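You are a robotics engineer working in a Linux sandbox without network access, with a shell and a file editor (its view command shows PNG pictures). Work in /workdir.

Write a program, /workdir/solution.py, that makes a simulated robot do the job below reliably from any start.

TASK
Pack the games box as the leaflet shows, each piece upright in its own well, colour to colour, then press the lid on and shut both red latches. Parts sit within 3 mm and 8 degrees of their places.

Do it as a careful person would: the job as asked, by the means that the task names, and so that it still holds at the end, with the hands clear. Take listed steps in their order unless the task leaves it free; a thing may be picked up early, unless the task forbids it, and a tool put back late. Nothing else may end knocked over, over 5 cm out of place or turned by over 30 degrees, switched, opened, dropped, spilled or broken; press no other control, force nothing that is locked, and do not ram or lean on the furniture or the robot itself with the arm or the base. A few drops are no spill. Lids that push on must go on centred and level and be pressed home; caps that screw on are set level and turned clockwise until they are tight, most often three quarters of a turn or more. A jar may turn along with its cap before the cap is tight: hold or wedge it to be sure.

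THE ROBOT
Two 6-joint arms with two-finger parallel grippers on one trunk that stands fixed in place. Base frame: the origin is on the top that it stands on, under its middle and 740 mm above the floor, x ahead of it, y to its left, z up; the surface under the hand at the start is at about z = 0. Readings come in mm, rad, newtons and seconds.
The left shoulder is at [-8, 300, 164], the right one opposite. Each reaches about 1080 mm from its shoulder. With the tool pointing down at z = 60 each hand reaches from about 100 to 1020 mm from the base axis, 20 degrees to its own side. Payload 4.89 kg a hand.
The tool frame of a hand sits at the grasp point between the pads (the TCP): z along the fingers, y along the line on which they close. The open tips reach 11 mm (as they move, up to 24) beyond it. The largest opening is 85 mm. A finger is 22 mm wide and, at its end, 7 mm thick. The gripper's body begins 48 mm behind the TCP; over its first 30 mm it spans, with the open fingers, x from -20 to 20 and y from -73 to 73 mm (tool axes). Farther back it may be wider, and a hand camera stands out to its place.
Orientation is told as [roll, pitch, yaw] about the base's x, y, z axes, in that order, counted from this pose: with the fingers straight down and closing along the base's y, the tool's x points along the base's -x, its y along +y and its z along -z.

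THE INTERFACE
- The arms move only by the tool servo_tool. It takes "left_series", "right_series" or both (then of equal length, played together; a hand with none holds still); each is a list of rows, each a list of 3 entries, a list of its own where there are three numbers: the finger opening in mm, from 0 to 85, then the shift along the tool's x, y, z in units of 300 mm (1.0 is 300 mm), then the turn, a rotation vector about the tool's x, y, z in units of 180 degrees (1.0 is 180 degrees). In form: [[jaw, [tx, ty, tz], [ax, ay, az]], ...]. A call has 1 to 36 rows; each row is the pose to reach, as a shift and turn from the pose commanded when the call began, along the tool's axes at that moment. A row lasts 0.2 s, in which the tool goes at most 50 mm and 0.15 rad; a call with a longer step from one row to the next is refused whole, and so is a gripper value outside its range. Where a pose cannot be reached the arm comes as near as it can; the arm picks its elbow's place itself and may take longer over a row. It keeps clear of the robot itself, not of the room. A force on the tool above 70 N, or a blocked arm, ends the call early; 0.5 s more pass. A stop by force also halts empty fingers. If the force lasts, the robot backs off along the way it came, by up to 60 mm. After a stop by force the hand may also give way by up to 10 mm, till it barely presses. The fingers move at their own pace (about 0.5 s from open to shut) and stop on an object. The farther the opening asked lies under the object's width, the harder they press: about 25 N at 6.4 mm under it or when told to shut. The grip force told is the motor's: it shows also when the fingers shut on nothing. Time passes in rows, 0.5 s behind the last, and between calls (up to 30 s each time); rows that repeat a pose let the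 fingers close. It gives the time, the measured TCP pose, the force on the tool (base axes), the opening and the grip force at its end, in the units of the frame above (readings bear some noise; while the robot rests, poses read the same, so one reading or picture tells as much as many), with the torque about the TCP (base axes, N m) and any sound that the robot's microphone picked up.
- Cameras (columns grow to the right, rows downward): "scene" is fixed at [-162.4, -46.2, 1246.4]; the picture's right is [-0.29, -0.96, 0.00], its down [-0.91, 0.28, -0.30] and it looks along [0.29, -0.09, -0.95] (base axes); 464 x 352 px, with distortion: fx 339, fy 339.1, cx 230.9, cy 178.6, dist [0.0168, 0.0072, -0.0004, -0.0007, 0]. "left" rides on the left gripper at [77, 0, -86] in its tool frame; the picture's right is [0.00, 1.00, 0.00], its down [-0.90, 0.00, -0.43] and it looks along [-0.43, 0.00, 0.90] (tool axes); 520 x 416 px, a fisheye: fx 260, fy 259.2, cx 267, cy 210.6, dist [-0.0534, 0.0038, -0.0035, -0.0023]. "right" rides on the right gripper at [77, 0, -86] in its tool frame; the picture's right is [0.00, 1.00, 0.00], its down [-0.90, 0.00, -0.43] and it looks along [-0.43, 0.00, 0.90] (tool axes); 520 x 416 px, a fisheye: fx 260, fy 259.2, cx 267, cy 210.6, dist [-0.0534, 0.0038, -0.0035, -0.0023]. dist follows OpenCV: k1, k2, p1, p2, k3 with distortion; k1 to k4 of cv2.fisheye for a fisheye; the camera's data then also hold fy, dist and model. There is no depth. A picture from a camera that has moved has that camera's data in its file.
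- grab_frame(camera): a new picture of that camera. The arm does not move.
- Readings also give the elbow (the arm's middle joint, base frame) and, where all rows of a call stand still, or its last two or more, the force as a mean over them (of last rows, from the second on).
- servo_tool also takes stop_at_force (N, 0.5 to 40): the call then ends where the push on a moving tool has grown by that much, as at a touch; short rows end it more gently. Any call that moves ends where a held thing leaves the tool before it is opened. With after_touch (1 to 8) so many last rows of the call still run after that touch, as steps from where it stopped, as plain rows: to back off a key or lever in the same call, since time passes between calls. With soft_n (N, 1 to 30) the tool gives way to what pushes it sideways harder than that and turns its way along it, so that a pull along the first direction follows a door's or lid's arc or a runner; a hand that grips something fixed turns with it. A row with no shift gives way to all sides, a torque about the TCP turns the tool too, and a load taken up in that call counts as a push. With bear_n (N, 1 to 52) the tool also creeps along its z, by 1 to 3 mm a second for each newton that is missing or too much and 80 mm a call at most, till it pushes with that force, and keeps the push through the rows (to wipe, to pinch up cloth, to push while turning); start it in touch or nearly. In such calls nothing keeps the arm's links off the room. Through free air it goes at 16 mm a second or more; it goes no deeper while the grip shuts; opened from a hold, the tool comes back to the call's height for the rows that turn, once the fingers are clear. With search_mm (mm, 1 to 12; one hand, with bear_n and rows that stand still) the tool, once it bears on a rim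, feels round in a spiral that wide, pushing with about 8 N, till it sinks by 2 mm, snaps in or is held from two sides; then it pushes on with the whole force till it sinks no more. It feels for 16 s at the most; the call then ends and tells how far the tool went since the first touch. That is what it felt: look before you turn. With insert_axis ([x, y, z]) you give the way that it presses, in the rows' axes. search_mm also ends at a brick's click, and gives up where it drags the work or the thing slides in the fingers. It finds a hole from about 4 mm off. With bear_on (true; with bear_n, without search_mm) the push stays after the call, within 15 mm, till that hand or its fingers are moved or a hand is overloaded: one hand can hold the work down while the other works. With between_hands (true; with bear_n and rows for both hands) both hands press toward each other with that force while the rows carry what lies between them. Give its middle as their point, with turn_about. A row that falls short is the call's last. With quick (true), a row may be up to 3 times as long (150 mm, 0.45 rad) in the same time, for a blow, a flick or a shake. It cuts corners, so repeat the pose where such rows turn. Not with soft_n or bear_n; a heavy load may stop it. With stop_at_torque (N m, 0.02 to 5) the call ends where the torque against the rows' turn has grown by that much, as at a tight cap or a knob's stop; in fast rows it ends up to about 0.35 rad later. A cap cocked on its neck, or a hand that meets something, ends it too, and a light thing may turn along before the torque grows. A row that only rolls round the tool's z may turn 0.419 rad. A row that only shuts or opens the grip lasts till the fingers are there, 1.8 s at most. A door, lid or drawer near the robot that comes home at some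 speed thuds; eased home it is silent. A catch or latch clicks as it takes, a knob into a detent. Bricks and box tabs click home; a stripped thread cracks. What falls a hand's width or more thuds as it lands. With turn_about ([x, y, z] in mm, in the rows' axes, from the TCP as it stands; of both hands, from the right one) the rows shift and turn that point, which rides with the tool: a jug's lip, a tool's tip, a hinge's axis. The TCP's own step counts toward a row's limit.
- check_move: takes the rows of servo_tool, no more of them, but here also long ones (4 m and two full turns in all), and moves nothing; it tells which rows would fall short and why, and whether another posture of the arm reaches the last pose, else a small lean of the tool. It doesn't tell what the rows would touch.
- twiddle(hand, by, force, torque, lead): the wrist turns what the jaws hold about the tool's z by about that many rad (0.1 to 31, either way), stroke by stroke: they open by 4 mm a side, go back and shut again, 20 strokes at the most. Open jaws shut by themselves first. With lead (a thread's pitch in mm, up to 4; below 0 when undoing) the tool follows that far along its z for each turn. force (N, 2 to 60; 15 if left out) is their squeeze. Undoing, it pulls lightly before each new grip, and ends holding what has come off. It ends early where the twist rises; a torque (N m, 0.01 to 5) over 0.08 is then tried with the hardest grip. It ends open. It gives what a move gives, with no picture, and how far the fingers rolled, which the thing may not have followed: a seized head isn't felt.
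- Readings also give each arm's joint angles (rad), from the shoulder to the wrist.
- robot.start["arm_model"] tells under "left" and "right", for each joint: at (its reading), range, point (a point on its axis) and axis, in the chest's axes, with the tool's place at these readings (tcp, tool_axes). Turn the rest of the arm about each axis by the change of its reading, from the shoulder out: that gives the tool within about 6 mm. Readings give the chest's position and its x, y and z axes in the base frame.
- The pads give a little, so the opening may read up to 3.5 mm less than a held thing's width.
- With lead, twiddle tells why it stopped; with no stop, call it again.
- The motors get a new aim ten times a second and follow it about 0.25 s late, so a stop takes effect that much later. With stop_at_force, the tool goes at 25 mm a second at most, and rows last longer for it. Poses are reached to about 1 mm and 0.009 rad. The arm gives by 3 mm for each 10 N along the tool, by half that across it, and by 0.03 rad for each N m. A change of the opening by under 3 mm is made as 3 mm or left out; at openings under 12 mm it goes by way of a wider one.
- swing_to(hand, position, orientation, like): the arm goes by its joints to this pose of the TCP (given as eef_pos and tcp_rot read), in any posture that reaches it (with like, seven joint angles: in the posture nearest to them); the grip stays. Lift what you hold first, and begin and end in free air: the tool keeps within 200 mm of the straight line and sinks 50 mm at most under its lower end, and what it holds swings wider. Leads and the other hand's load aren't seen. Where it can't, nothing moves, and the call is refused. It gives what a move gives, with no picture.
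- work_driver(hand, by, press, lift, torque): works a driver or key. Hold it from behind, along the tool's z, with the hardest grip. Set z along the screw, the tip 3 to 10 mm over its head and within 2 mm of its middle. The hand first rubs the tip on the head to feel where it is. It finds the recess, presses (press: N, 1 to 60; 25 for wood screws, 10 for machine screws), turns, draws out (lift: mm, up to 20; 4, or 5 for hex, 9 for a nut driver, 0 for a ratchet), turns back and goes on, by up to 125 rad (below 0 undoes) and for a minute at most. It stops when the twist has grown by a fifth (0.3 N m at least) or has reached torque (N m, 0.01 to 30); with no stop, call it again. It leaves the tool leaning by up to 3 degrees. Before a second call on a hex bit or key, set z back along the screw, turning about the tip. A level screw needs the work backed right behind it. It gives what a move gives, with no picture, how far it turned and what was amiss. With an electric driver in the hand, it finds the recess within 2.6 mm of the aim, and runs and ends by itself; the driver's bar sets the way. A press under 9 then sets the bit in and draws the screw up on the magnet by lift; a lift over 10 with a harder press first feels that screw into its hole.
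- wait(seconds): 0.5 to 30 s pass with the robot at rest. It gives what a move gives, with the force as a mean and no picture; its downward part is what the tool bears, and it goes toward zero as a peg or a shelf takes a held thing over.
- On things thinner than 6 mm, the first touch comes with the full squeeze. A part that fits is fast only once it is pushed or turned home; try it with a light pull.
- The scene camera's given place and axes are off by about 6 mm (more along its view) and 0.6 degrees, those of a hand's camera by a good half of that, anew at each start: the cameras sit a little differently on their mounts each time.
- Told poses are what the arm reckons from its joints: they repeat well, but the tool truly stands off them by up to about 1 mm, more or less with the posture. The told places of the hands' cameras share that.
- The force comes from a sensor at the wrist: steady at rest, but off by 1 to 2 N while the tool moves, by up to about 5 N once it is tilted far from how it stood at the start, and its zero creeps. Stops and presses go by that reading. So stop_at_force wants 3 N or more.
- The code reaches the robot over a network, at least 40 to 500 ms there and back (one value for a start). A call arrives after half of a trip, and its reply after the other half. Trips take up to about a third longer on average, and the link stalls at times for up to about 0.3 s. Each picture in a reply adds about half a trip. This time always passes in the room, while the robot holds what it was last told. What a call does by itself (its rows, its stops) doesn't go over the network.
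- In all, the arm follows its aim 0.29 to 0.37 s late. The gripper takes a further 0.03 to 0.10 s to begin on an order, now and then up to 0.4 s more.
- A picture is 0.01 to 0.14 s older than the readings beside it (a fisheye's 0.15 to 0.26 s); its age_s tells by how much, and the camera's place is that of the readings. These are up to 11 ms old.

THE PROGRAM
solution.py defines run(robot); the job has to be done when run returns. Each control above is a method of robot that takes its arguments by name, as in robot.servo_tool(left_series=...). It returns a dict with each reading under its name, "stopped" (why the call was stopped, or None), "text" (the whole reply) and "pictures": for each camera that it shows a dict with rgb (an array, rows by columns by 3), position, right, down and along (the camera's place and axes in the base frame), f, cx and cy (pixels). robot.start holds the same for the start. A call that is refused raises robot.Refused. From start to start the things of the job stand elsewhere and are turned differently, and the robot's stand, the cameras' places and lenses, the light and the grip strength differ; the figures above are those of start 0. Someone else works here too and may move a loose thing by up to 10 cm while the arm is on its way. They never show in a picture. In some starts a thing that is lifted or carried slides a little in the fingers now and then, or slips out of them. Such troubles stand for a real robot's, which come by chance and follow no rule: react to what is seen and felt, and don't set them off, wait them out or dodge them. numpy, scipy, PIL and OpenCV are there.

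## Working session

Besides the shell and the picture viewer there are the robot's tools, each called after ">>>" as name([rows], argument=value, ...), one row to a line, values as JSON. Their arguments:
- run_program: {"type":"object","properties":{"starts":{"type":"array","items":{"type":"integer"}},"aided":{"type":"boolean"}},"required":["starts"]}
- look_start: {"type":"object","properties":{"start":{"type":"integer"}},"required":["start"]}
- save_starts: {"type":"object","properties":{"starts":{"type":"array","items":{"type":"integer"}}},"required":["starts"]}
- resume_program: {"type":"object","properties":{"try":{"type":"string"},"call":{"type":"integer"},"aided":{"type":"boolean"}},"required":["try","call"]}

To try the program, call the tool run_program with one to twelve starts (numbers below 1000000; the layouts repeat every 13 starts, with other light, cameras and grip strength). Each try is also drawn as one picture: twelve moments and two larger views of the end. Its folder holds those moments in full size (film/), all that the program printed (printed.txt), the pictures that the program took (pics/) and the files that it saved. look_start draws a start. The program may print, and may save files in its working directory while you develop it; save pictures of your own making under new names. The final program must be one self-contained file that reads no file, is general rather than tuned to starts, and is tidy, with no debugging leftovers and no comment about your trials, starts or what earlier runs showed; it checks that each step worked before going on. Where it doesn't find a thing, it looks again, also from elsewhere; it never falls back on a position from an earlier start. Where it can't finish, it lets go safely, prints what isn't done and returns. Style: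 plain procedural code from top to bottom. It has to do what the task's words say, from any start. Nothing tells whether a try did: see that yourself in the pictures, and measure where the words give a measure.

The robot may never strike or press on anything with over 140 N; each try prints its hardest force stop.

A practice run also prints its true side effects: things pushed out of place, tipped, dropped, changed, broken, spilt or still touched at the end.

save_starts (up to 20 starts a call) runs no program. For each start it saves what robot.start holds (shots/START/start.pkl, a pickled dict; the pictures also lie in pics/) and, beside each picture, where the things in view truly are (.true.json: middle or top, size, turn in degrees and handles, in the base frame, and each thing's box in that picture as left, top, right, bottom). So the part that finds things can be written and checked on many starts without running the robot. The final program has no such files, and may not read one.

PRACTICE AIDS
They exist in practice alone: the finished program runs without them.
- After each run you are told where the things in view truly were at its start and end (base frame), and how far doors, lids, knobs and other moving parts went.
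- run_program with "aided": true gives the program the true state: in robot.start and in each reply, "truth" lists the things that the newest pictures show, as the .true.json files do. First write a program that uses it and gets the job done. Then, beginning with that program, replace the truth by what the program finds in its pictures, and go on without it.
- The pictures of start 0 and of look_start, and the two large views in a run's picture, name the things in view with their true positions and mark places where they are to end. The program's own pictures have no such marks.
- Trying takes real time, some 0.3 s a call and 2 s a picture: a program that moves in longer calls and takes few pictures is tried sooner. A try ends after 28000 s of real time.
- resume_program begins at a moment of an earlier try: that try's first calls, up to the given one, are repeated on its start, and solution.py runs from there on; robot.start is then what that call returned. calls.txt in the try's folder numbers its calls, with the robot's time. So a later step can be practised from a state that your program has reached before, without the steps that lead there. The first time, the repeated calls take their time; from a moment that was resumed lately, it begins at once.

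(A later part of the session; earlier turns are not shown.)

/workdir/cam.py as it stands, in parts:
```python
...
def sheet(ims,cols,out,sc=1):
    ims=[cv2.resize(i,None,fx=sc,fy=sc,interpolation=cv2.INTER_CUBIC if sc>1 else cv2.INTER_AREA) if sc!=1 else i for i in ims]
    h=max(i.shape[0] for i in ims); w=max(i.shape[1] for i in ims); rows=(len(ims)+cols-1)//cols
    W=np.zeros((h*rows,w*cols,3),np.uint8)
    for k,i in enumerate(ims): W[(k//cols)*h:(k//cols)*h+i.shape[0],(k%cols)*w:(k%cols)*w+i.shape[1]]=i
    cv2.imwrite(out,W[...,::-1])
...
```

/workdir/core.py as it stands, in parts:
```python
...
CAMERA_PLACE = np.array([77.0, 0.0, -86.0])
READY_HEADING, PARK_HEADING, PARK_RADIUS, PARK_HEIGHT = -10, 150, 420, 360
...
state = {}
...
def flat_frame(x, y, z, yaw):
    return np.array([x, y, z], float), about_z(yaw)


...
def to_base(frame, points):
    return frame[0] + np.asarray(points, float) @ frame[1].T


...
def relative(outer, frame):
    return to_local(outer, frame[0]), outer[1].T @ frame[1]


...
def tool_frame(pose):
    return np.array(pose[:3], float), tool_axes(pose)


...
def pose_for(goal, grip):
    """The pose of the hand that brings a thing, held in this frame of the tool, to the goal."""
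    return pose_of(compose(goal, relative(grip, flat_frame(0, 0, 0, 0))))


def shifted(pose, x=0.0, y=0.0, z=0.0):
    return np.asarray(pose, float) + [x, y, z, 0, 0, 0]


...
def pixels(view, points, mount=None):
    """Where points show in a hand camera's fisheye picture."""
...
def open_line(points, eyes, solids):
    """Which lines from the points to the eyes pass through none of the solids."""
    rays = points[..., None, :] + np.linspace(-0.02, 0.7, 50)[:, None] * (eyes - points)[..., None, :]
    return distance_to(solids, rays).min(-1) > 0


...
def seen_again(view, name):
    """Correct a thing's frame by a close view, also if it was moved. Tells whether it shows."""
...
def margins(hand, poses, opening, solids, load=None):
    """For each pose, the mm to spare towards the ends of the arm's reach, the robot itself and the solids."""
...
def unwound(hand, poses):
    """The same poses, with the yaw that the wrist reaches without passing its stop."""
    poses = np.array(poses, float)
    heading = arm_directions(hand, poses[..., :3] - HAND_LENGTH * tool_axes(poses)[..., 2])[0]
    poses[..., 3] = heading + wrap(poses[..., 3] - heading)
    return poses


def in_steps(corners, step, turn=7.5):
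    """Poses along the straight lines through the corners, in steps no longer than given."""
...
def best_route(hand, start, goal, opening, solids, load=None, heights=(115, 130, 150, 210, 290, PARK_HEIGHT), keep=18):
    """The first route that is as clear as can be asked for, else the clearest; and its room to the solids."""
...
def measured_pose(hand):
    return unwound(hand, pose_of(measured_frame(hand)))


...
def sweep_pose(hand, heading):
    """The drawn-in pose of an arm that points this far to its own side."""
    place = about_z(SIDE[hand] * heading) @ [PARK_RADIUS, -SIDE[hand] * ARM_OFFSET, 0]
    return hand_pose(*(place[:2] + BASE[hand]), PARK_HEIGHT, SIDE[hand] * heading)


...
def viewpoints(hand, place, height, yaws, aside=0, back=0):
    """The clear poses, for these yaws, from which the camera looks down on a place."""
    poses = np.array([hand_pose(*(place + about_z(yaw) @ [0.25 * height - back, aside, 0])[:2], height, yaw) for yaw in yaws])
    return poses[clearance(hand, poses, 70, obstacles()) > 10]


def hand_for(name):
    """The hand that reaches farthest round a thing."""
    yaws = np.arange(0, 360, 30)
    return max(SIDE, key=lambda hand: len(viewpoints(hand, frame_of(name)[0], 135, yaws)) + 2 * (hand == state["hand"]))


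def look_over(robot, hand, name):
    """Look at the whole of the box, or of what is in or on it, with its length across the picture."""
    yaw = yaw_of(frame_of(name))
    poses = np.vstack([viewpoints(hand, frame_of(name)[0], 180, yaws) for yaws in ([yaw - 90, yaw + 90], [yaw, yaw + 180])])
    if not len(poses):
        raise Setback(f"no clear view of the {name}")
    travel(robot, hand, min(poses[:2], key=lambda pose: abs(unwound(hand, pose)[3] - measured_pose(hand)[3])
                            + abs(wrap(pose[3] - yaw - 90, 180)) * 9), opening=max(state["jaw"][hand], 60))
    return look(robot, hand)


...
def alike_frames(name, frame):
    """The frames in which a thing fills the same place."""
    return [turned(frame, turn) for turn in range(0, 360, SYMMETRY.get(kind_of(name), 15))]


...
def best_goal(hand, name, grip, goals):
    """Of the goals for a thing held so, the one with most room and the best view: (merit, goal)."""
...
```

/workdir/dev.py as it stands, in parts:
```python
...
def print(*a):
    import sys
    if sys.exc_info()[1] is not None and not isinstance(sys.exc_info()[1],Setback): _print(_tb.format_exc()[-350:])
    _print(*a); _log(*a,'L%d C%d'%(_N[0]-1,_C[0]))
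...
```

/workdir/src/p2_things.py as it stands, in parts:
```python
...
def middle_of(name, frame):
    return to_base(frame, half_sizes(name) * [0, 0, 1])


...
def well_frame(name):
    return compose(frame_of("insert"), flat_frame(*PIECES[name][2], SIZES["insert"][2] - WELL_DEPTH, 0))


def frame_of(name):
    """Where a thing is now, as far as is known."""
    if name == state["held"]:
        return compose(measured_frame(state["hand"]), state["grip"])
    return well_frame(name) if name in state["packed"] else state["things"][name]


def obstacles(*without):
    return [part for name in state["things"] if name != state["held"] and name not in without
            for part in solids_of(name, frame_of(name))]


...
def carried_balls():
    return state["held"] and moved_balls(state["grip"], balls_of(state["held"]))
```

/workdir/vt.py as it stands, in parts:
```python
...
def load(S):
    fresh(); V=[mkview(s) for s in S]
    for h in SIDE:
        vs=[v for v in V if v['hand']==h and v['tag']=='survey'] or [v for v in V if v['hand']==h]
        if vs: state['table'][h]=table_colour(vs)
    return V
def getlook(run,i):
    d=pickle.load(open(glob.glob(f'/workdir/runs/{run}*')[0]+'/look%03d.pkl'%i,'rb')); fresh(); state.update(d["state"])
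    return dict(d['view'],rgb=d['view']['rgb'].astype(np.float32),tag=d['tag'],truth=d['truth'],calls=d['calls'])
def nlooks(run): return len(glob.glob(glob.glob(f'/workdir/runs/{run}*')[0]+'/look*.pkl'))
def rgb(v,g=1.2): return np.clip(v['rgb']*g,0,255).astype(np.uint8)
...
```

>>> run_program(starts=[39,40,41,42,43,44,45,46,47,48])

```text
start 39: the program ran to its end; ended at 879 s after 528 calls; force stops 0; side effects: none; picture: runs/047_start39/film.png
truly, at the start (base frame, mm): games box middle [200.0, 97.0, 29.0], turned 108.0 degrees; wooden insert middle [491.0, -269.0, 19.0], turned -37.0 degrees; pawn middle [209.0, -344.0, 20.0], turned -93.0 degrees; pawn middle [236.0, -115.0, 20.0], turned -90.0 degrees; pawn middle [246.0, -205.0, 20.0], turned 142.0 degrees; pawn middle [411.0, 100.0, 20.0], turned -169.0 degrees; die middle [40.0, -155.0, 11.0], turned 27.0 degrees; counter tub middle [179.0, -178.0, 17.0], turned -19.0 degrees; die middle [225.0, -390.0, 11.0], turned -116.0 degrees; counter tub middle [164.0, -329.0, 17.0], turned -20.0 degrees; sand timer middle [363.0, -37.0, 21.0], turned 81.0 degrees; card pack middle [427.0, -19.0, 21.0], turned 151.0 degrees; dice shaker middle [225.0, -286.0, 20.0], turned -5.0 degrees; games box lid middle [313.0, 409.0, 10.0], turned -172.0 degrees; games box leaflet middle [582.0, 119.0, 133.0], turned -90.0 degrees; tennis ball middle [313.0, -466.0, 38.0], turned 77.0 degrees
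truly, at the end (base frame, mm): games box lid middle [201.0, 98.0, 55.0], turned 108.0 degrees; games box left latch middle [243.0, -30.0, 54.0], turned to -0.0 degrees (shut 0.0, open 120.0); games box right latch middle [159.0, 225.0, 54.0], turned to -0.0 degrees (shut 0.0, open 120.0); games box leaflet middle [582.0, 119.0, 133.0], turned -90.0 degrees
truly, parts that move: games box left latch turns from 0 (shut) to 120 (open) degrees: 118.1 at the start, -0 to 118.8 on the way, -0 at the end; games box right latch turns from 0 (shut) to 120 (open) degrees: 118.1 at the start, -0 to 118.6 on the way, -0 at the end
The box is packed, its lid is on and both latches are shut.
cpu 87 looks 64 calls 528

start 40: the program ran to its end; ended at 1035 s after 625 calls; force stops 0; side effects: none; picture: runs/047_start40/film.png
truly, at the start (base frame, mm): games box middle [225.0, 89.0, 29.0], turned 9.0 degrees; wooden insert middle [533.0, -212.0, 19.0], turned -177.0 degrees; pawn middle [140.0, -202.0, 20.0], turned -179.0 degrees; pawn middle [451.0, -35.0, 20.0], turned 92.0 degrees; pawn middle [72.0, -239.0, 20.0], turned -100.0 degrees; pawn middle [339.0, -105.0, 20.0], turned 18.0 degrees; die middle [89.0, -295.0, 11.0], turned -67.0 degrees; counter tub middle [429.0, 24.0, 17.0], turned -95.0 degrees; die middle [234.0, -136.0, 11.0], turned -82.0 degrees; counter tub middle [159.0, -134.0, 17.0], turned 87.0 degrees; sand timer middle [389.0, 279.0, 21.0], turned -170.0 degrees; card pack middle [157.0, -259.0, 21.0], turned -57.0 degrees; dice shaker middle [295.0, -203.0, 20.0], turned 99.0 degrees; games box lid middle [312.0, 436.0, 10.0], turned -177.0 degrees; games box leaflet middle [586.0, 175.0, 133.0], turned -90.0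 degrees; games box right latch middle [375.0, 113.0, 32.0], turned to 118.1 degrees (shut 0.0, open 120.0)
truly, at the end (base frame, mm): games box lid middle [223.0, 90.0, 55.0], turned -172.0 degrees; games box left latch middle [90.0, 72.0, 54.0], turned to -0.0 degrees (shut 0.0, open 120.0); games box right latch middle [356.0, 108.0, 54.0], turned to -0.0 degrees (shut 0.0, open 120.0); games box leaflet middle [586.0, 175.0, 133.0], turned -90.0 degrees; tennis ball middle [284.0, -339.0, 38.0], turned 124.0 degrees; ball dish middle [284.0, -339.0, 15.0], turned -56.0 degrees
truly, parts that move: games box right latch turns from 0 (shut) to 120 (open) degrees: 118.1 at the start, -0 to 119.4 on the way, -0 at the end; games box left latch turns from 0 (shut) to 120 (open) degrees: 118.1 at the start, -0 to 119.2 on the way, -0 at the end
Setback: the first die slipped out of the fingers
Setback: it is not clear how the first die lies
The box is packed, its lid is on and both latches are shut.
cpu 94 looks 76 calls 625

start 41: the program ran to its end; ended at 768 s after 529 calls; force stops 0; side effects: none; picture: runs/047_start41/film.png
truly, at the start (base frame, mm): games box middle [255.0, 159.0, 29.0], turned -90.0 degrees; wooden insert middle [559.0, -199.0, 19.0], turned -20.0 degrees; pawn middle [242.0, -110.0, 20.0], turned 28.0 degrees; pawn middle [76.0, -187.0, 20.0], turned 72.0 degrees; pawn middle [235.0, -184.0, 20.0], turned -176.0 degrees; pawn middle [53.0, 63.0, 20.0], turned -41.0 degrees; die middle [392.0, 204.0, 11.0], turned -165.0 degrees; counter tub middle [188.0, -71.0, 17.0], turned 175.0 degrees; counter tub middle [389.0, -19.0, 17.0], turned 164.0 degrees; sand timer middle [176.0, -10.0, 21.0],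 turned 120.0 degrees; card pack middle [407.0, 96.0, 21.0], turned 16.0 degrees; games box lid middle [292.0, 464.0, 10.0], turned -178.0 degrees; games box leaflet middle [580.0, 139.0, 133.0], turned -88.0 degrees; games box left latch middle [256.0, 312.0, 32.0], turned to 118.0 degrees (shut 0.0, open 120.0); games box right latch middle [255.0, 7.0, 32.0], turned to 118.0 degrees (shut 0.0, open 120.0); fan rotor middle [355.0, 655.0, 7.0], turned -90.0 degrees
truly, at the end (base frame, mm): games box lid middle [255.0, 159.0, 55.0], turned -90.0 degrees; games box left latch middle [256.0, 293.0, 54.0], turned to -0.0 degrees (shut 0.0, open 120.0); games box right latch middle [255.0, 25.0, 54.0], turned to -0.0 degrees (shut 0.0, open 120.0); games box leaflet middle [580.0, 139.0, 133.0], turned -88.0 degrees
truly, parts that move: games box left latch turns from 0 (shut) to 120 (open) degrees: 118 at the start, -0 to 118.6 on the way, -0 at the end; games box right latch turns from 0 (shut) to 120 (open) degrees: 118 at the start, -0 to 118.5 on the way, -0 at the end
The box is packed, its lid is on and both latches are shut.
cpu 88 looks 61 calls 529

start 42: the program ran to its end; ended at 790 s after 537 calls; force stops 0; side effects: none; picture: runs/047_start42/film.png
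truly, at the start (base frame, mm): games box middle [251.0, 45.0, 29.0], turned -92.0 degrees; wooden insert middle [517.0, -343.0, 19.0], turned -164.0 degrees; pawn middle [141.0, -142.0, 20.0], turned 140.0 degrees; pawn middle [202.0, -305.0, 20.0], turned 121.0 degrees; pawn middle [397.0, -71.0, 20.0], turned 19.0 degrees; pawn middle [-11.0, -267.0, 20.0], turned -51.0 degrees; die middle [365.0, -145.0, 11.0], turned -154.0 degrees; counter tub middle [28.0, -109.0, 17.0], turned 3.0 degrees; die middle [264.0, -389.0, 11.0], turned 4.0 degrees; counter tub middle [33.0, -182.0, 17.0], turned -155.0 degrees; sand timer middle [242.0, -195.0, 21.0], turned -179.0 degrees; card pack middle [204.0, -400.0, 21.0], turned -84.0 degrees; dice shaker middle [292.0, -209.0, 20.0], turned 100.0 degrees; games box lid middle [298.0, 349.0, 10.0], turned 180.0 degrees; games box right latch middle [245.0, -107.0, 32.0], turned to 118.0 degrees (shut 0.0, open 120.0); games box leaflet middle [571.0, 98.0, 133.0], turned -90.0 degrees
truly, at the end (base frame, mm): games box middle [250.0, 46.0, 29.0], turned -93.0 degrees; wooden insert middle [251.0, 46.0, 23.0], turned -93.0 degrees; games box lid middle [250.0, 46.0, 55.0], turned -93.0 degrees; games box left latch middle [256.0, 180.0, 54.0], turned to -0.0 degrees (shut 0.0, open 120.0); games box right latch middle [244.0, -88.0, 54.0], turned to -0.0 degrees (shut 0.0, open 120.0); games box leaflet middle [571.0, 98.0, 133.0], turned -90.0 degrees
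truly, parts that move: games box right latch turns from 0 (shut) to 120 (open) degrees: 118 at the start, -0 to 118.4 on the way, -0 at the end; games box left latch turns from 0 (shut) to 120 (open) degrees: 118 at the start, -0 to 118.6 on the way, -0 at the end
The box is packed, its lid is on and both latches are shut.
cpu 81 looks 62 calls 537

start 43: the program ran to its end; ended at 747 s after 509 calls; force stops 0; side effects: none; picture: runs/047_start43/film.png
truly, at the start (base frame, mm): games box middle [276.0, 120.0, 29.0], turned -90.0 degrees; wooden insert middle [530.0, -213.0, 19.0], turned -55.0 degrees; pawn middle [231.0, -183.0, 20.0], turned 109.0 degrees; pawn middle [200.0, -73.0, 20.0], turned -31.0 degrees; pawn middle [144.0, -49.0, 20.0], turned 98.0 degrees; die middle [96.0, 138.0, 11.0], turned -3.0 degrees; counter tub middle [273.0, -268.0, 17.0], turned -15.0 degrees; die middle [29.0, -132.0, 11.0], turned -55.0 degrees; counter tub middle [94.0, 87.0, 17.0], turned -65.0 degrees; sand timer middle [404.0, 145.0, 21.0], turned 77.0 degrees; card pack middle [43.0, -230.0, 21.0], turned -86.0 degrees; dice shaker middle [342.0, -121.0, 20.0], turned -142.0 degrees; games box lid middle [310.0, 425.0, 10.0], turned -178.0 degrees; games box leaflet middle [564.0, 172.0, 133.0], turned -90.0 degrees; games box right latch middle [276.0, -33.0, 32.0], turned to 118.0 degrees (shut 0.0, open 120.0); tennis ball middle [308.0, -402.0, 38.0], turned 97.0 degrees
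truly, at the end (base frame, mm): games box lid middle [277.0, 121.0, 55.0], turned -91.0 degrees; games box left latch middle [278.0, 255.0, 54.0], turned to -0.0 degrees (shut 0.0, open 120.0); games box right latch middle [277.0, -14.0, 54.0], turned to -0.0 degrees (shut 0.0, open 120.0); games box leaflet middle [564.0, 172.0, 133.0], turned -90.0 degrees
truly, parts that move: games box right latch turns from 0 (shut) to 120 (open) degrees: 118 at the start, -0 to 119 on the way, -0 at the end; games box left latch turns from 0 (shut) to 120 (open) degrees: 118 at the start, -0 to 119.2 on the way, -0 at the end
The box is packed, its lid is on and both latches are shut.
cpu 81 looks 61 calls 509

start 44: the program ran to its end; ended at 909 s after 630 calls; force stops 0; side effects: none; picture: runs/047_start44/film.png
truly, at the start (base frame, mm): games box middle [263.0, 160.0, 29.0], turned -92.0 degrees; wooden insert middle [542.0, -217.0, 19.0], turned -99.0 degrees; pawn middle [445.0, 114.0, 20.0], turned 15.0 degrees; pawn middle [143.0, -209.0, 20.0], turned -87.0 degrees; pawn middle [107.0, 92.0, 20.0], turned -59.0 degrees; die middle [363.0, -180.0, 11.0], turned 128.0 degrees; counter tub middle [393.0, 144.0, 17.0], turned 40.0 degrees; die middle [142.0, -37.0, 11.0], turned -133.0 degrees; counter tub middle [257.0, -183.0, 17.0], turned 174.0 degrees; sand timer middle [-31.0, -221.0, 21.0], turned -63.0 degrees; card pack middle [287.0, -23.0, 21.0], turned 9.0 degrees; dice shaker middle [369.0, -83.0, 20.0], turned -144.0 degrees; games box lid middle [306.0, 464.0, 10.0], turned -180.0 degrees; games box leaflet middle [581.0, 150.0, 133.0], turned -89.0 degrees; tennis ball middle [343.0, -380.0, 38.0], turned 56.0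 degrees; ball dish middle [343.0, -380.0, 15.0], turned -124.0 degrees
truly, at the end (base frame, mm): games box middle [264.0, 161.0, 29.0], turned -91.0 degrees; wooden insert middle [265.0, 162.0, 23.0], turned -91.0 degrees; games box lid middle [264.0, 161.0, 55.0], turned -91.0 degrees; games box left latch middle [266.0, 295.0, 54.0], turned to -0.0 degrees (shut 0.0, open 120.0); games box right latch middle [261.0, 27.0, 54.0], turned to -0.0 degrees (shut 0.0, open 120.0); games box leaflet middle [581.0, 150.0, 133.0], turned -89.0 degrees
truly, parts that move: games box left latch turns from 0 (shut) to 120 (open) degrees: 118 at the start, -0 to 118.7 on the way, -0 at the end; games box right latch turns from 0 (shut) to 120 (open) degrees: 118 at the start, -0 to 118.5 on the way, -0 at the end
Setback: the blue pawn does not stand in its well
Setback: it is not clear how the blue pawn lies
Setback: no clear route
The box is packed, its lid is on and both latches are shut.
cpu 127 looks 81 calls 630

start 45: the program ran to its end; ended at 1225 s after 676 calls; force stops 0; side effects: none; picture: runs/047_start45/film.png
truly, at the start (base frame, mm): games box middle [303.0, 182.0, 29.0], turned -180.0 degrees; wooden insert middle [535.0, -228.0, 19.0], turned 143.0 degrees; pawn middle [284.0, -120.0, 20.0], turned -81.0 degrees; pawn middle [55.0, -105.0, 20.0], turned 114.0 degrees; pawn middle [141.0, -142.0, 20.0], turned 30.0 degrees; pawn middle [207.0, 3.0, 20.0], turned -179.0 degrees; die middle [365.0, -219.0, 11.0], turned -48.0 degrees; counter tub middle [86.0, 21.0, 17.0], turned 97.0 degrees; die middle [180.0, -253.0, 11.0], turned 141.0 degrees; counter tub middle [66.0, -197.0, 17.0], turned -39.0 degrees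; sand timer middle [382.0, 5.0, 21.0], turned 35.0 degrees; card pack middle [208.0, -115.0, 21.0], turned 108.0 degrees; dice shaker middle [292.0, -14.0, 20.0], turned -59.0 degrees; games box lid middle [281.0, 408.0, 10.0], turned -179.0 degrees; games box leaflet middle [549.0, 158.0, 133.0], turned -91.0 degrees; games box left latch middle [456.0, 182.0, 33.0], turned to 117.8 degrees (shut 0.0, open 120.0)
truly, at the end (base frame, mm): games box middle [303.0, 182.0, 29.0], turned -179.0 degrees; wooden insert middle [303.0, 183.0, 23.0], turned -179.0 degrees; pawn middle [369.0, 230.0, 28.0], turned -80.0 degrees; pawn middle [325.0, 230.0, 28.0], turned 160.0 degrees; pawn middle [281.0, 229.0, 28.0], turned 43.0 degrees; pawn middle [237.0, 229.0, 28.0], turned -74.0 degrees; die middle [386.0, 183.0, 19.0], turned -89.0 degrees; counter tub middle [348.0, 183.0, 24.0], turned -66.0 degrees; die middle [221.0, 182.0, 19.0], turned 1.0 degrees; counter tub middle [258.0, 182.0, 24.0], turned -39.0 degrees; sand timer middle [374.0, 138.0, 28.0], turned 96.0 degrees; card pack middle [308.0, 137.0, 29.0], turned -179.0 degrees; dice shaker middle [238.0, 137.0, 27.0], turned 136.0 degrees; games box lid middle [303.0, 182.0, 55.0], turned -179.0 degrees; games box left latch middle [438.0, 183.0, 54.0], turned to -0.0 degrees (shut 0.0, open 120.0); games box right latch middle [169.0, 180.0, 54.0], turned to -0.0 degrees (shut 0.0, open 120.0)
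truly, parts that move: games box left latch turns from 0 (shut) to 120 (open) degrees: 117.8 at the start, -0 to 118.4 on the way, -0 at the end; games box right latch turns from 0 (shut) to 120 (open) degrees: 118.1 at the start, -0 to 118.8 on the way, -0 at the end
Setback: the insert does not go down into the box
Setback: the fingers missed the second die
The box is packed, its lid is on and both latches are shut.
cpu 106 looks 81 calls 676

start 46: the program ran to its end; ended at 798 s after 547 calls; force stops 0; side effects: none; picture: runs/047_start46/film.png
truly, at the start (base frame, mm): games box middle [304.0, 222.0, 29.0], turned 170.0 degrees; wooden insert middle [485.0, -189.0, 19.0], turned -165.0 degrees; pawn middle [232.0, 81.0, 20.0], turned 66.0 degrees; pawn middle [334.0, -40.0, 20.0], turned -95.0 degrees; pawn middle [236.0, -250.0, 20.0], turned -57.0 degrees; pawn middle [231.0, -201.0, 20.0], turned -97.0 degrees; die middle [211.0, -103.0, 11.0], turned -19.0 degrees; counter tub middle [272.0, -32.0, 17.0], turned 86.0 degrees; die middle [297.0, -213.0, 11.0], turned 96.0 degrees; counter tub middle [379.0, -15.0, 17.0], turned -129.0 degrees; sand timer middle [195.0, 7.0, 21.0], turned 71.0 degrees; card pack middle [332.0, -128.0, 21.0], turned -81.0 degrees; dice shaker middle [162.0, -235.0, 20.0], turned 94.0 degrees; games box lid middle [317.0, 462.0, 10.0], turned 176.0 degrees; games box leaflet middle [578.0, 172.0, 133.0], turned -90.0 degrees; games box left latch middle [454.0, 196.0, 32.0], turned to 118.1 degrees (shut 0.0, open 120.0)
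truly, at the end (base frame, mm): games box lid middle [304.0, 222.0, 55.0], turned 170.0 degrees; games box left latch middle [437.0, 198.0, 54.0], turned to -0.0 degrees (shut 0.0, open 120.0); games box right latch middle [172.0, 245.0, 54.0], turned to -0.0 degrees (shut 0.0, open 120.0); games box leaflet middle [578.0, 172.0, 133.0], turned -90.0 degrees
truly, parts that move: games box left latch turns from 0 (shut) to 120 (open) degrees: 118.1 at the start, -0 to 118.9 on the way, -0 at the end; games box right latch turns from 0 (shut) to 120 (open) degrees: 118.1 at the start, -0 to 118.6 on the way, -0 at the end
The box is packed, its lid is on and both latches are shut.
cpu 99 looks 65 calls 547

start 47: the program ran to its end; ended at 941 s after 637 calls; force stops 0; side effects: none; picture: runs/047_start47/film.png
truly, at the start (base frame, mm): games box middle [318.0, -19.0, 29.0], turned 0.0 degrees; wooden insert middle [493.0, -254.0, 19.0], turned 80.0 degrees; pawn middle [197.0, -323.0, 20.0], turned 89.0 degrees; pawn middle [198.0, -395.0, 20.0], turned -41.0 degrees; pawn middle [94.0, -107.0, 20.0], turned -116.0 degrees; die middle [145.0, -28.0, 11.0], turned 93.0 degrees; counter tub middle [262.0, -248.0, 17.0], turned 163.0 degrees; die middle [198.0, -149.0, 11.0], turned -68.0 degrees; counter tub middle [304.0, -329.0, 17.0], turned -53.0 degrees; sand timer middle [213.0, 109.0, 21.0], turned -3.0 degrees; card pack middle [188.0, -198.0, 21.0], turned -10.0 degrees; dice shaker middle [31.0, -90.0, 20.0], turned 129.0 degrees; games box lid middle [299.0, 368.0, 10.0], turned -174.0 degrees; games box right latch middle [470.0, -19.0, 32.0], turned to 118.1 degrees (shut 0.0, open 120.0); tennis ball middle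 [307.0, -458.0, 38.0], turned 102.0 degrees; games box leaflet middle [569.0, 100.0, 133.0], turned -90.0 degrees
truly, at the end (base frame, mm): games box middle [318.0, -19.0, 29.0], turned 2.0 degrees; wooden insert middle [317.0, -19.0, 23.0], turned 2.0 degrees; pawn middle [254.0, -69.0, 28.0], turned 76.0 degrees; pawn middle [297.0, -67.0, 28.0], turned 131.0 degrees; pawn middle [341.0, -65.0, 28.0], turned 6.0 degrees; pawn middle [386.0, -64.0, 28.0], turned -8.0 degrees; die middle [399.0, -16.0, 19.0], turned -87.0 degrees; counter tub middle [272.0, -21.0, 24.0], turned 0.0 degrees; die middle [235.0, -23.0, 19.0], turned -178.0 degrees; counter tub middle [362.0, -17.0, 24.0], turned -51.0 degrees; sand timer middle [245.0, 23.0, 28.0], turned 59.0 degrees; card pack middle [311.0, 25.0, 29.0], turned 3.0 degrees; dice shaker middle [381.0, 27.0, 27.0], turned 87.0 degrees; games box lid middle [318.0, -19.0, 55.0], turned -178.0 degrees; games box right latch middle [452.0, -14.0, 54.0], turned to -0.0 degrees (shut 0.0, open 120.0); games box left latch middle [183.0, -23.0, 54.0], turned to -0.0 degrees (shut 0.0, open 120.0)
truly, parts that move: games box right latch turns from 0 (shut) to 120 (open) degrees: 118.1 at the start, -0 to 118.8 on the way, -0 at the end; games box left latch turns from 0 (shut) to 120 (open) degrees: 118.1 at the start, -0 to 118.8 on the way, -0 at the end
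Setback: the second die is not to be seen in its place
Setback: it is not clear how the second die lies
Setback: no clear route
The box is packed, its lid is on and both latches are shut.
cpu 98 looks 78 calls 637

start 48: the program ran to its end; ended at 866 s after 510 calls; force stops 0; side effects: none; picture: runs/047_start48/film.png
truly, at the start (base frame, mm): games box middle [275.0, 146.0, 29.0], turned -90.0 degrees; wooden insert middle [505.0, -211.0, 19.0], turned -150.0 degrees; pawn middle [208.0, -212.0, 20.0], turned 16.0 degrees; pawn middle [173.0, -158.0, 20.0], turned 99.0 degrees; pawn middle [230.0, -299.0, 20.0], turned 124.0 degrees; pawn middle [365.0, -29.0, 20.0], turned -119.0 degrees; die middle [422.0, -16.0, 11.0], turned 65.0 degrees; counter tub middle [142.0, -243.0, 17.0], turned -121.0 degrees; die middle [190.0, -342.0, 11.0], turned 98.0 degrees; counter tub middle [263.0, -129.0, 17.0], turned -154.0 degrees; sand timer middle [422.0, 118.0, 21.0], turned 140.0 degrees; card pack middle [182.0, -97.0, 21.0], turned -139.0 degrees; dice shaker middle [138.0, -9.0, 20.0], turned 167.0 degrees; games box lid middle [309.0, 451.0, 10.0], turned -178.0 degrees; games box leaflet middle [584.0, 170.0, 133.0], turned -90.0 degrees; games box left latch middle [274.0, 299.0, 32.0], turned to 118.0 degrees (shut 0.0, open 120.0)
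truly, at the end (base frame, mm): games box lid middle [276.0, 146.0, 55.0], turned -89.0 degrees; games box right latch middle [277.0, 12.0, 54.0], turned to -0.0 degrees (shut 0.0, open 120.0); games box left latch middle [274.0, 280.0, 54.0], turned to -0.0 degrees (shut 0.0, open 120.0); games box leaflet middle [584.0, 170.0, 133.0], turned -90.0 degrees
truly, parts that move: games box left latch turns from 0 (shut) to 120 (open) degrees: 118 at the start, -0 to 118.8 on the way, -0 at the end; games box right latch turns from 0 (shut) to 120 (open) degrees: 118 at the start, -0 to 118.6 on the way, -0 at the end
The box is packed, its lid is on and both latches are shut.
cpu 90 looks 61 calls 510
```

```bash
cd /workdir && cat > t41.py <<'E'
from vt import *
ims=[]
for r in sorted(glob.glob(f'runs/{sys.argv[1]}_*')):
    run=r[5:]; last=None
    for i in range(nlooks(run)):
        d=pickle.load(open(r+'/look%03d.pkl'%i,'rb'))
        if d['tag'].startswith('look_over') and len(d['state']['packed'])==11 and d['state']['things']['lid'][0][2]<3 and d['state']['held'] is None: last=i
    if last is None: continue
    v=getlook(run,last); f=frame_of('insert')
    g=np.stack(np.broadcast_arrays(np.arange(-140,140,.5),np.arange(100,-100,-.5)[:,None],30),-1)
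    u=pixels(v,to_base(f,g)).astype(np.float32); im=cv2.remap(rgb(v,1.3),u[...,0],u[...,1],cv2.INTER_CUBIC)
    ims.append(cv2.putText(im,run,(5,20),0,.6,(255,0,0),2))
sheet(ims,4,'v/a.png')
E
python t41.py 047; for s in 40 44 45 47; do echo == $s; grep -B3 -A5 "Setback" runs/047_start$s/log.txt | cut -c1-190; done
```

```text
== 40
  187 take first die right [ 231.7 -135.3   36.7   97.8    0.2   -0.3] w22.1 dx-0.6 L14 C99
  188       heard thud call 102
  188       stopped stopped in row 6 (right hand): the held thing left the tool; the commanded pose is now the measured one call 102
  190 Setback: the first die slipped out of the fingers L14 C102
  197 search first die (223.5,-114.6,0.0,107.0) L15
  230 Setback: it is not clear how the first die lies L19 C126
  238 search first die (166.3,-92.7,15.6,-164.9) L20
  271 examine first die [168.7 -82.6  11. ] tilt 0 L24 C150
  286 take first die right [168.8 -82.4  37.  197.   -0.3  -0.2] w22.1 dx0.0 L25 C159
  303 lower 7.5 at [ 142.6   77.2   45.  -170.8    0.     0. ] miss [-0.   0.6] L26
  354 mount_from [-0.8  1.7 -8.5] [-0.08, 0.1, -0.05] q0.88
== 44
  316 mount_from [-0.8  2.3 -4. ] [-0.2, 0.45, -0.09] q0.88
  334 take blue pawn left [ 106.5   90.3   39.5 -195.3   -0.2    0.2] w14.1 dx0.1 L33 C228
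  347 lower -0.6 at [ 215.3   95.8   47.5 -137.     0.     0. ] miss [-0.   0.1] L34
  351 Setback: the blue pawn does not stand in its well L35 C244
  357 search blue pawn (286.4,-38.7,10.0,3.6) L36
  379 Setback: it is not clear how the blue pawn lies L40 C266
  393 search blue pawn (216.5,95.4,8.0,35.9) L41
  421 examine blue pawn [215.2  96.8  28.5] tilt 0 L45 C290
  450 take green pawn left [ 142.7 -209.2   39.    89.9   -0.1    0. ] w14.1 dx0.5 L46 C303
  472 lower -0.6 at [ 216.1  140.    47.  -167.1    0.     0. ] miss [0.1 0.1] L47
  504 take yellow pawn right [ 34.3 -99.3  39.4 105.    0.1  -0.5] w14.1 dx-0.1 L49 C336
--
  574 take shaker right [369.1 -83.7  41.7 134.9   0.2  -0.2] w33.6 dx-0.2 L55 C393
  592 lower 7.9 at [306.   94.   49.7 -31.7   0.    0. ] miss [0.1 0.7] L56
  616 take timer right [ -33.4 -220.6   43.3  -30.2  -12.5   -0.2] w23.6 dx7.6 L59 C429
  618 Setback: no clear route L59 C430
  624 lower 0.3 at [ -33.  -220.5   43.3  -30.   -12.     0. ] miss [-0.5 -0.3] L59
  634 search timer (-31.3,-221.1,0.0,0.7) L60
  660 examine timer [ -31.5 -221.    21. ] tilt 0 L64 C460
  678 take timer right [ -30.8 -219.6   44.   235.9  -11.9   -0.1] w23.2 dx7.7 L65 C471
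  698 lower -0.5 at [310.  228.8  52.   43.4 -12.    0. ] miss [-0.2  0.3] L66
== 45
  118 mount_from [-0.9  1.5  1.5] [0.12, 0.36, -0.22] q0.95
  146 take insert right [ 534.6 -229.    43.1  142.7    0.1    0.3] w12.1 dx0.2 L11 C61
  166 lower 5.0 at [ 303.2  180.7   46.7 -179.6    0.1    0.4] miss [-0.3  0.7] L12
  166 Setback: the insert does not go down into the box L12 C73
  183 lower 5.7 at [ 534.8 -229.    42.7  142.5    0.1    0.4] miss [ 0.4 -0.2] L12
  193 search insert (534.9,-229.4,0.0,142.8) L13
  226 examine insert [ 535.  -229.6    7. ] tilt 0 L17 C107
  255 take insert right [ 534.5 -229.6   42.7  142.6   -0.1   -0. ] w12.1 dx0.5 L19 C124
  275 lower -0.3 at [ 303.7  180.8   46.5 -179.6   -0.     0.1] miss [0.3 0.6] L20
  308 take first die right [ 364.5 -220.4   36.9   42.    -0.2   -0. ] w21.8 dx-0.2 L22 C154
  325 lower -0.8 at [385.8 181.9  44.9   0.3   0.    0. ] miss [ 0.1 -0.3] L23
  355 Setback: the fingers missed the second die L25 C183
  364 search second die (191.4,-330.6,11.0,56.0) L26
  406 mount_from [-2.7  0.4  3.9] [0.21, -0.27, -0.25] q0.96
  440 examine second die [ 197.4 -332.4   11. ] tilt 0 L34 C226
  462 take second die left [ 197.4 -331.9   36.1  -33.2   -0.2    0.5] w21.8 dx-0.2 L35 C239
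  481 lower -0.4 at [ 221.5  181.5   44.1 -179.8    0.     0. ] miss [ 0.3 -0.1] L36
== 47
  131 lower 0.2 at [318.9 -19.2  46.6   0.   -0.2   0.6] miss [-0.4  0.2] L12
  152 take first die right [ 198.2 -146.9   36.5  -67.4    0.1    0. ] w22.1 dx-0.2 L14 C86
  172 lower -0.4 at [ 235.9  -18.8   44.5 -179.5    0.     0. ] miss [-0.2  0.2] L15
  180 Setback: the second die is not to be seen in its place L17 C107
  187 search second die (-94.3,-198.5,11.0,36.4) L18
  217 Setback: it is not clear how the second die lies L22 C131
  235 search second die (141.5,-25.3,0.0,91.3) L24
  235 Setback: no clear route L24 C143
  246 search second die (145.0,-26.4,0.0,1.6) L25
  268 examine second die [144.6 -26.2  11. ] tilt 0 L29 C165
  284 take second die right [133.5 -26.4  36.3 181.6   0.1  -0. ] w22.1 dx11.0 L30 C175
  304 lower -0.3 at [410.7 -17.5  44.4   0.5   0.    0. ] miss [-0.1 -0.2] L31
  324 take purple tub right [ 303.1 -327.2   39.9   -0.     0.3   -0.2] w26.8 dx-0.5 L33 C206
```

View /workdir/v/a.png

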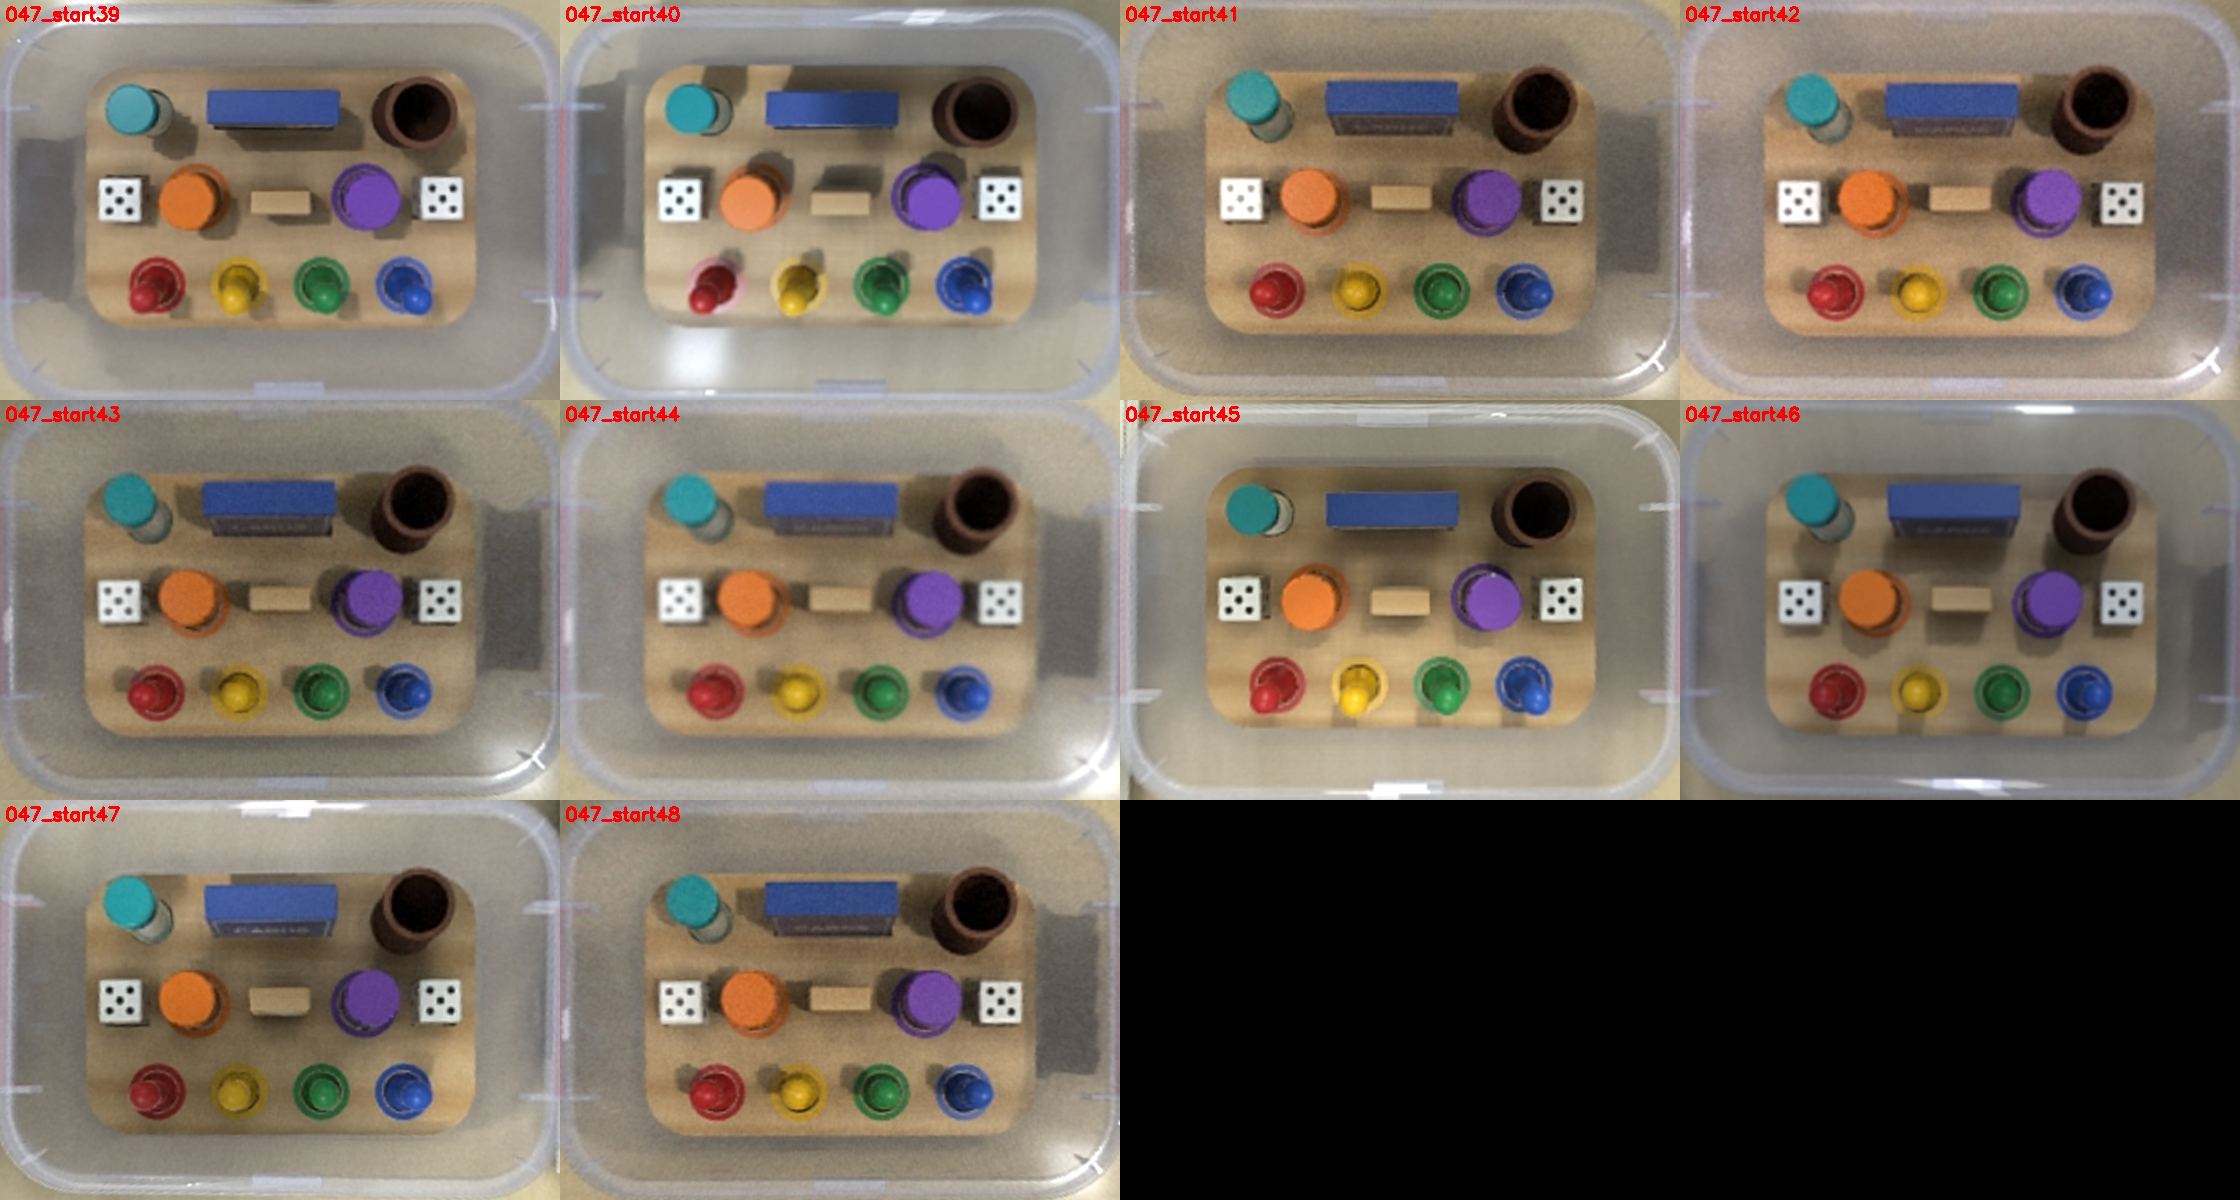

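```bash
cd /workdir && cat > t42.py <<'E'
from vt import *
ims=[]
for a in sys.argv[1:]:
    run,i,name=a.split(':'); v=getlook(run,int(i)); im=rgb(v,1.3).copy()
    u=pixels(v,middle_of(name,frame_of(name))[None])[0]
    cv2.circle(im,tuple(int(x) for x in u),26,(255,0,0),1); cv2.putText(im,a+' '+v['tag'][:10],(5,15),0,.45,(255,255,0),1); ims.append(im)
    print(a,v['tag'],measured_pose(v['hand']),frame_of(name)[0])
sheet(ims,4,'v/a.png')
E
python t42.py 047_start40:15:"first die" 047_start44:35:"blue pawn" 047_start44:36:"blue pawn" 047_start45:24:"second die" 047_start45:25:"second die" 047_start47:17:"second die" 047_start47:18:"second die" 047_start47:24:"second die"
```

```text
047_start40:15:first die search<g [182.83 -34.98 219.91 120.09   0.11   0.11] [210.23 -83.11   0.  ]
047_start44:35:blue pawn pack_piece<attempt [ 215.01   96.44  102.08 -136.99    0.11    0.  ] [215.42  95.9    8.  ]
047_start44:36:blue pawn search<g [ 175.55   58.83  219.76 -136.94   -0.11   -0.11] [215.36  96.33   8.  ]
047_start45:24:second die pack_piece<attempt [385.91 181.47  99.48   0.74  -0.4    0.23] [ 178.9 -249.2    0. ]
047_start45:25:second die take<g [ 180.31 -244.61   85.99   47.78   12.38    0.11] [ 178.9 -249.2    0. ]
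047_start47:17:second die take<g [133.14 -29.93  82.22 181.92  -0.11  -0.  ] [143.81 -29.37   0.  ]
047_start47:18:second die search<g [ 90.11 -31.52 220.22 182.33  -0.17   0.11] [143.81 -29.37   0.  ]
047_start47:24:second die search<g [ -41.37 -212.42  220.35  -14.9    -0.11   -0.17] [ -94.27 -198.48   11.  ]
```

View /workdir/v/a.png

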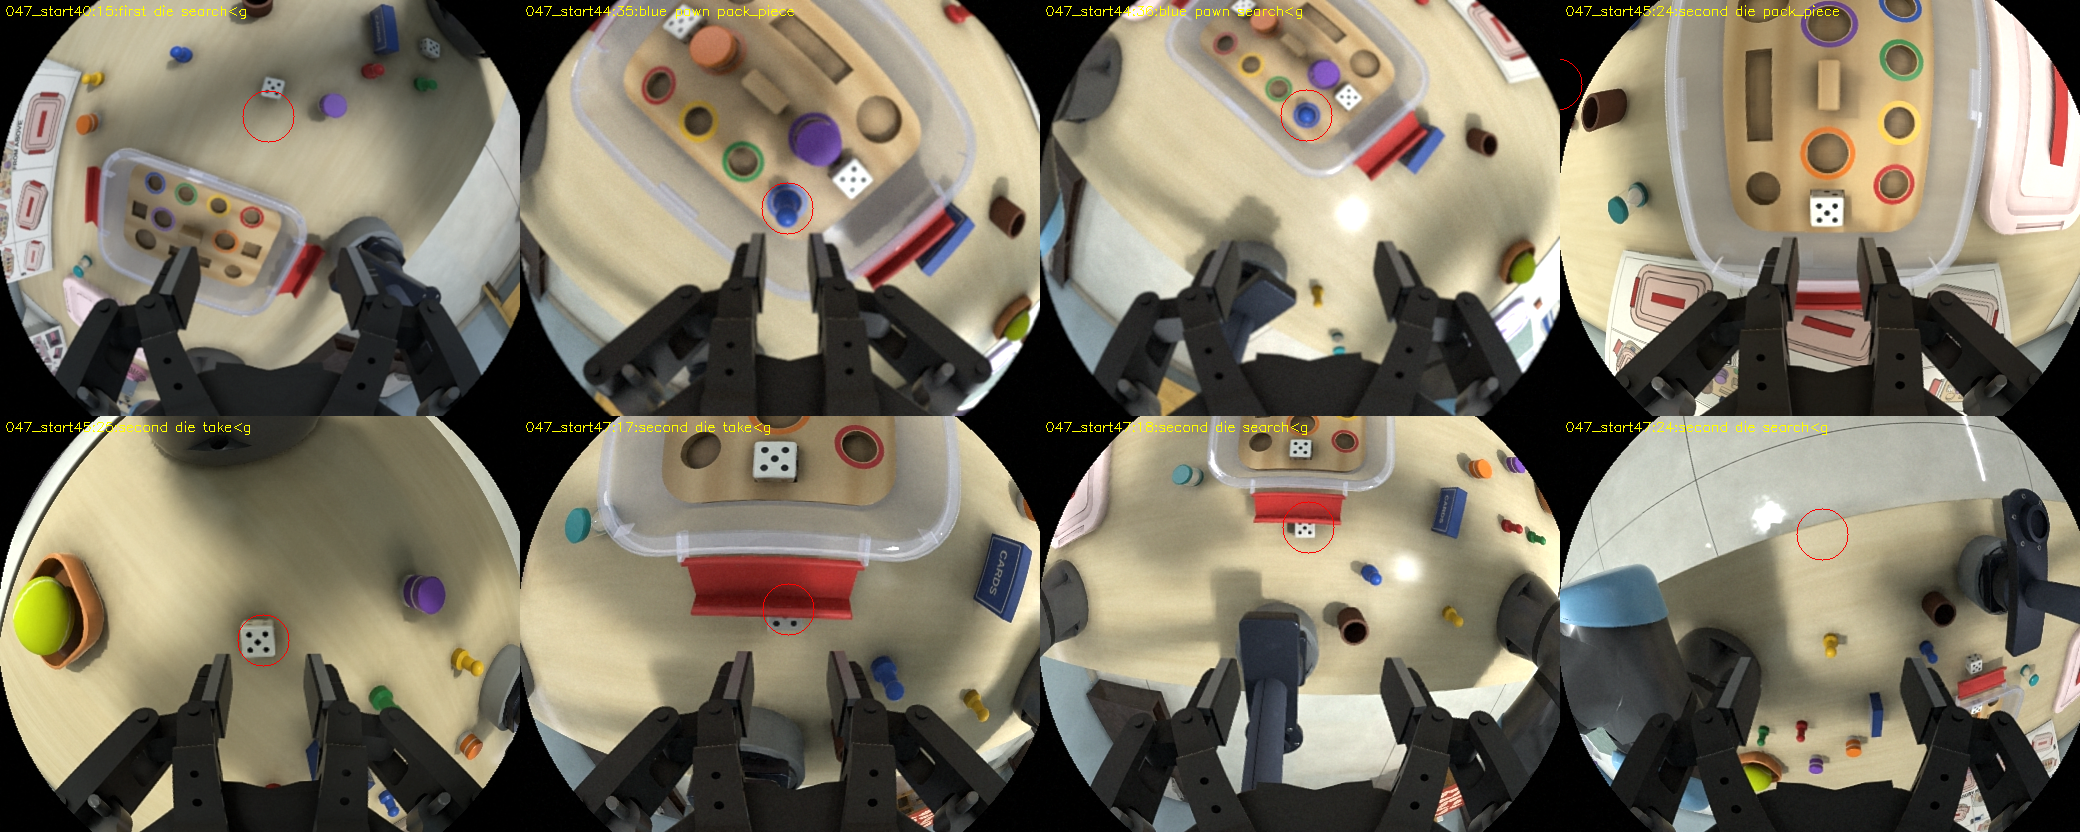

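```bash
cd /workdir && cat > t43.py <<'E'
from vt import *
def rep(hand,start,goal,width,load):
    solids=obstacles()
    route,room=best_route(hand,start,goal,width,solids,load)
    print('start',unwound(hand,start),'goal',unwound(hand,goal),'room',room)
    P=in_steps([unwound(hand,start),*route],20); M=margins(hand,P,width,solids,load)
    print('  mins',M.min(1),'at',P[M[2].argmin()],'top',P[:,2].max())
    for via in [sweep_pose(hand,READY_HEADING)]:
        for a,b in ((start,via),(via,goal)):
            route,room=best_route(hand,a,b,width,solids,load); P=in_steps([unwound(hand,a),*route],20)
            print('  via',margins(hand,P,width,solids,load).min(1))
v=getlook('047_start47',24); state['things']['second die']=flat_frame(141.5,-25.3,0,91.3); state['daring']=0
hand='right'; name='second die'; middle=middle_of(name,frame_of(name)); stands={}
print(hand_for(name))
for height in (130,100,70):
    for pose in viewpoints(hand, middle, height, np.arange(0, 360, 15), back=50):
        if open_line(middle + [0, 0, 8], to_base(tool_frame(pose), CAMERA_PLACE), obstacles(name)): stands[pose[3]] = unwound(hand, pose)
stands = sorted(stands.values(), key=lambda pose: pose[3])
rep(hand,measured_pose(hand),stands[int(.5*len(stands)/4)],70,None)
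v=getlook('047_start44',59); name='timer'; seen_again(v,name)
pose=np.array([-33.4,-220.6,43.3,-30.2,-12.5,0]); grip=relative(tool_frame(pose),frame_of(name)); goal=best_goal(hand,name,grip,alike_frames(name,well_frame(name)))[1]
state['held']=name; state['grip']=grip
rep(hand,shifted(pose,z=20),shifted(pose_for(goal,grip),z=55),24,carried_balls())
E
python t43.py
```

```text
right
start [ -41.37 -212.42  220.35  -14.9    -0.11   -0.17] goal [133.09   6.09  70.   -75.     0.     0.  ] room -20.820482507129455
  mins [ 60.92  26.11 -20.82] at [ 65.23 -80.12 115.   -59.97  -0.03  -0.04] top 202.79149645169605
  via [ 47.71  19.04 116.76]
  via [173.95  68.2   11.03]
start [ -33.4 -220.6   63.3  -30.2  -12.5    0. ] goal [310.21 228.52 106.3   43.23 -12.5   -0.  ] room -17.098490801614354
  mins [ 53.62   3.59 -17.1 ] at [110.58   1.42 115.    20.5  -12.5   -0.  ] top 115.0
  via [ 53.17  41.22 101.9 ]
  via [138.92 166.89  26.84]
```

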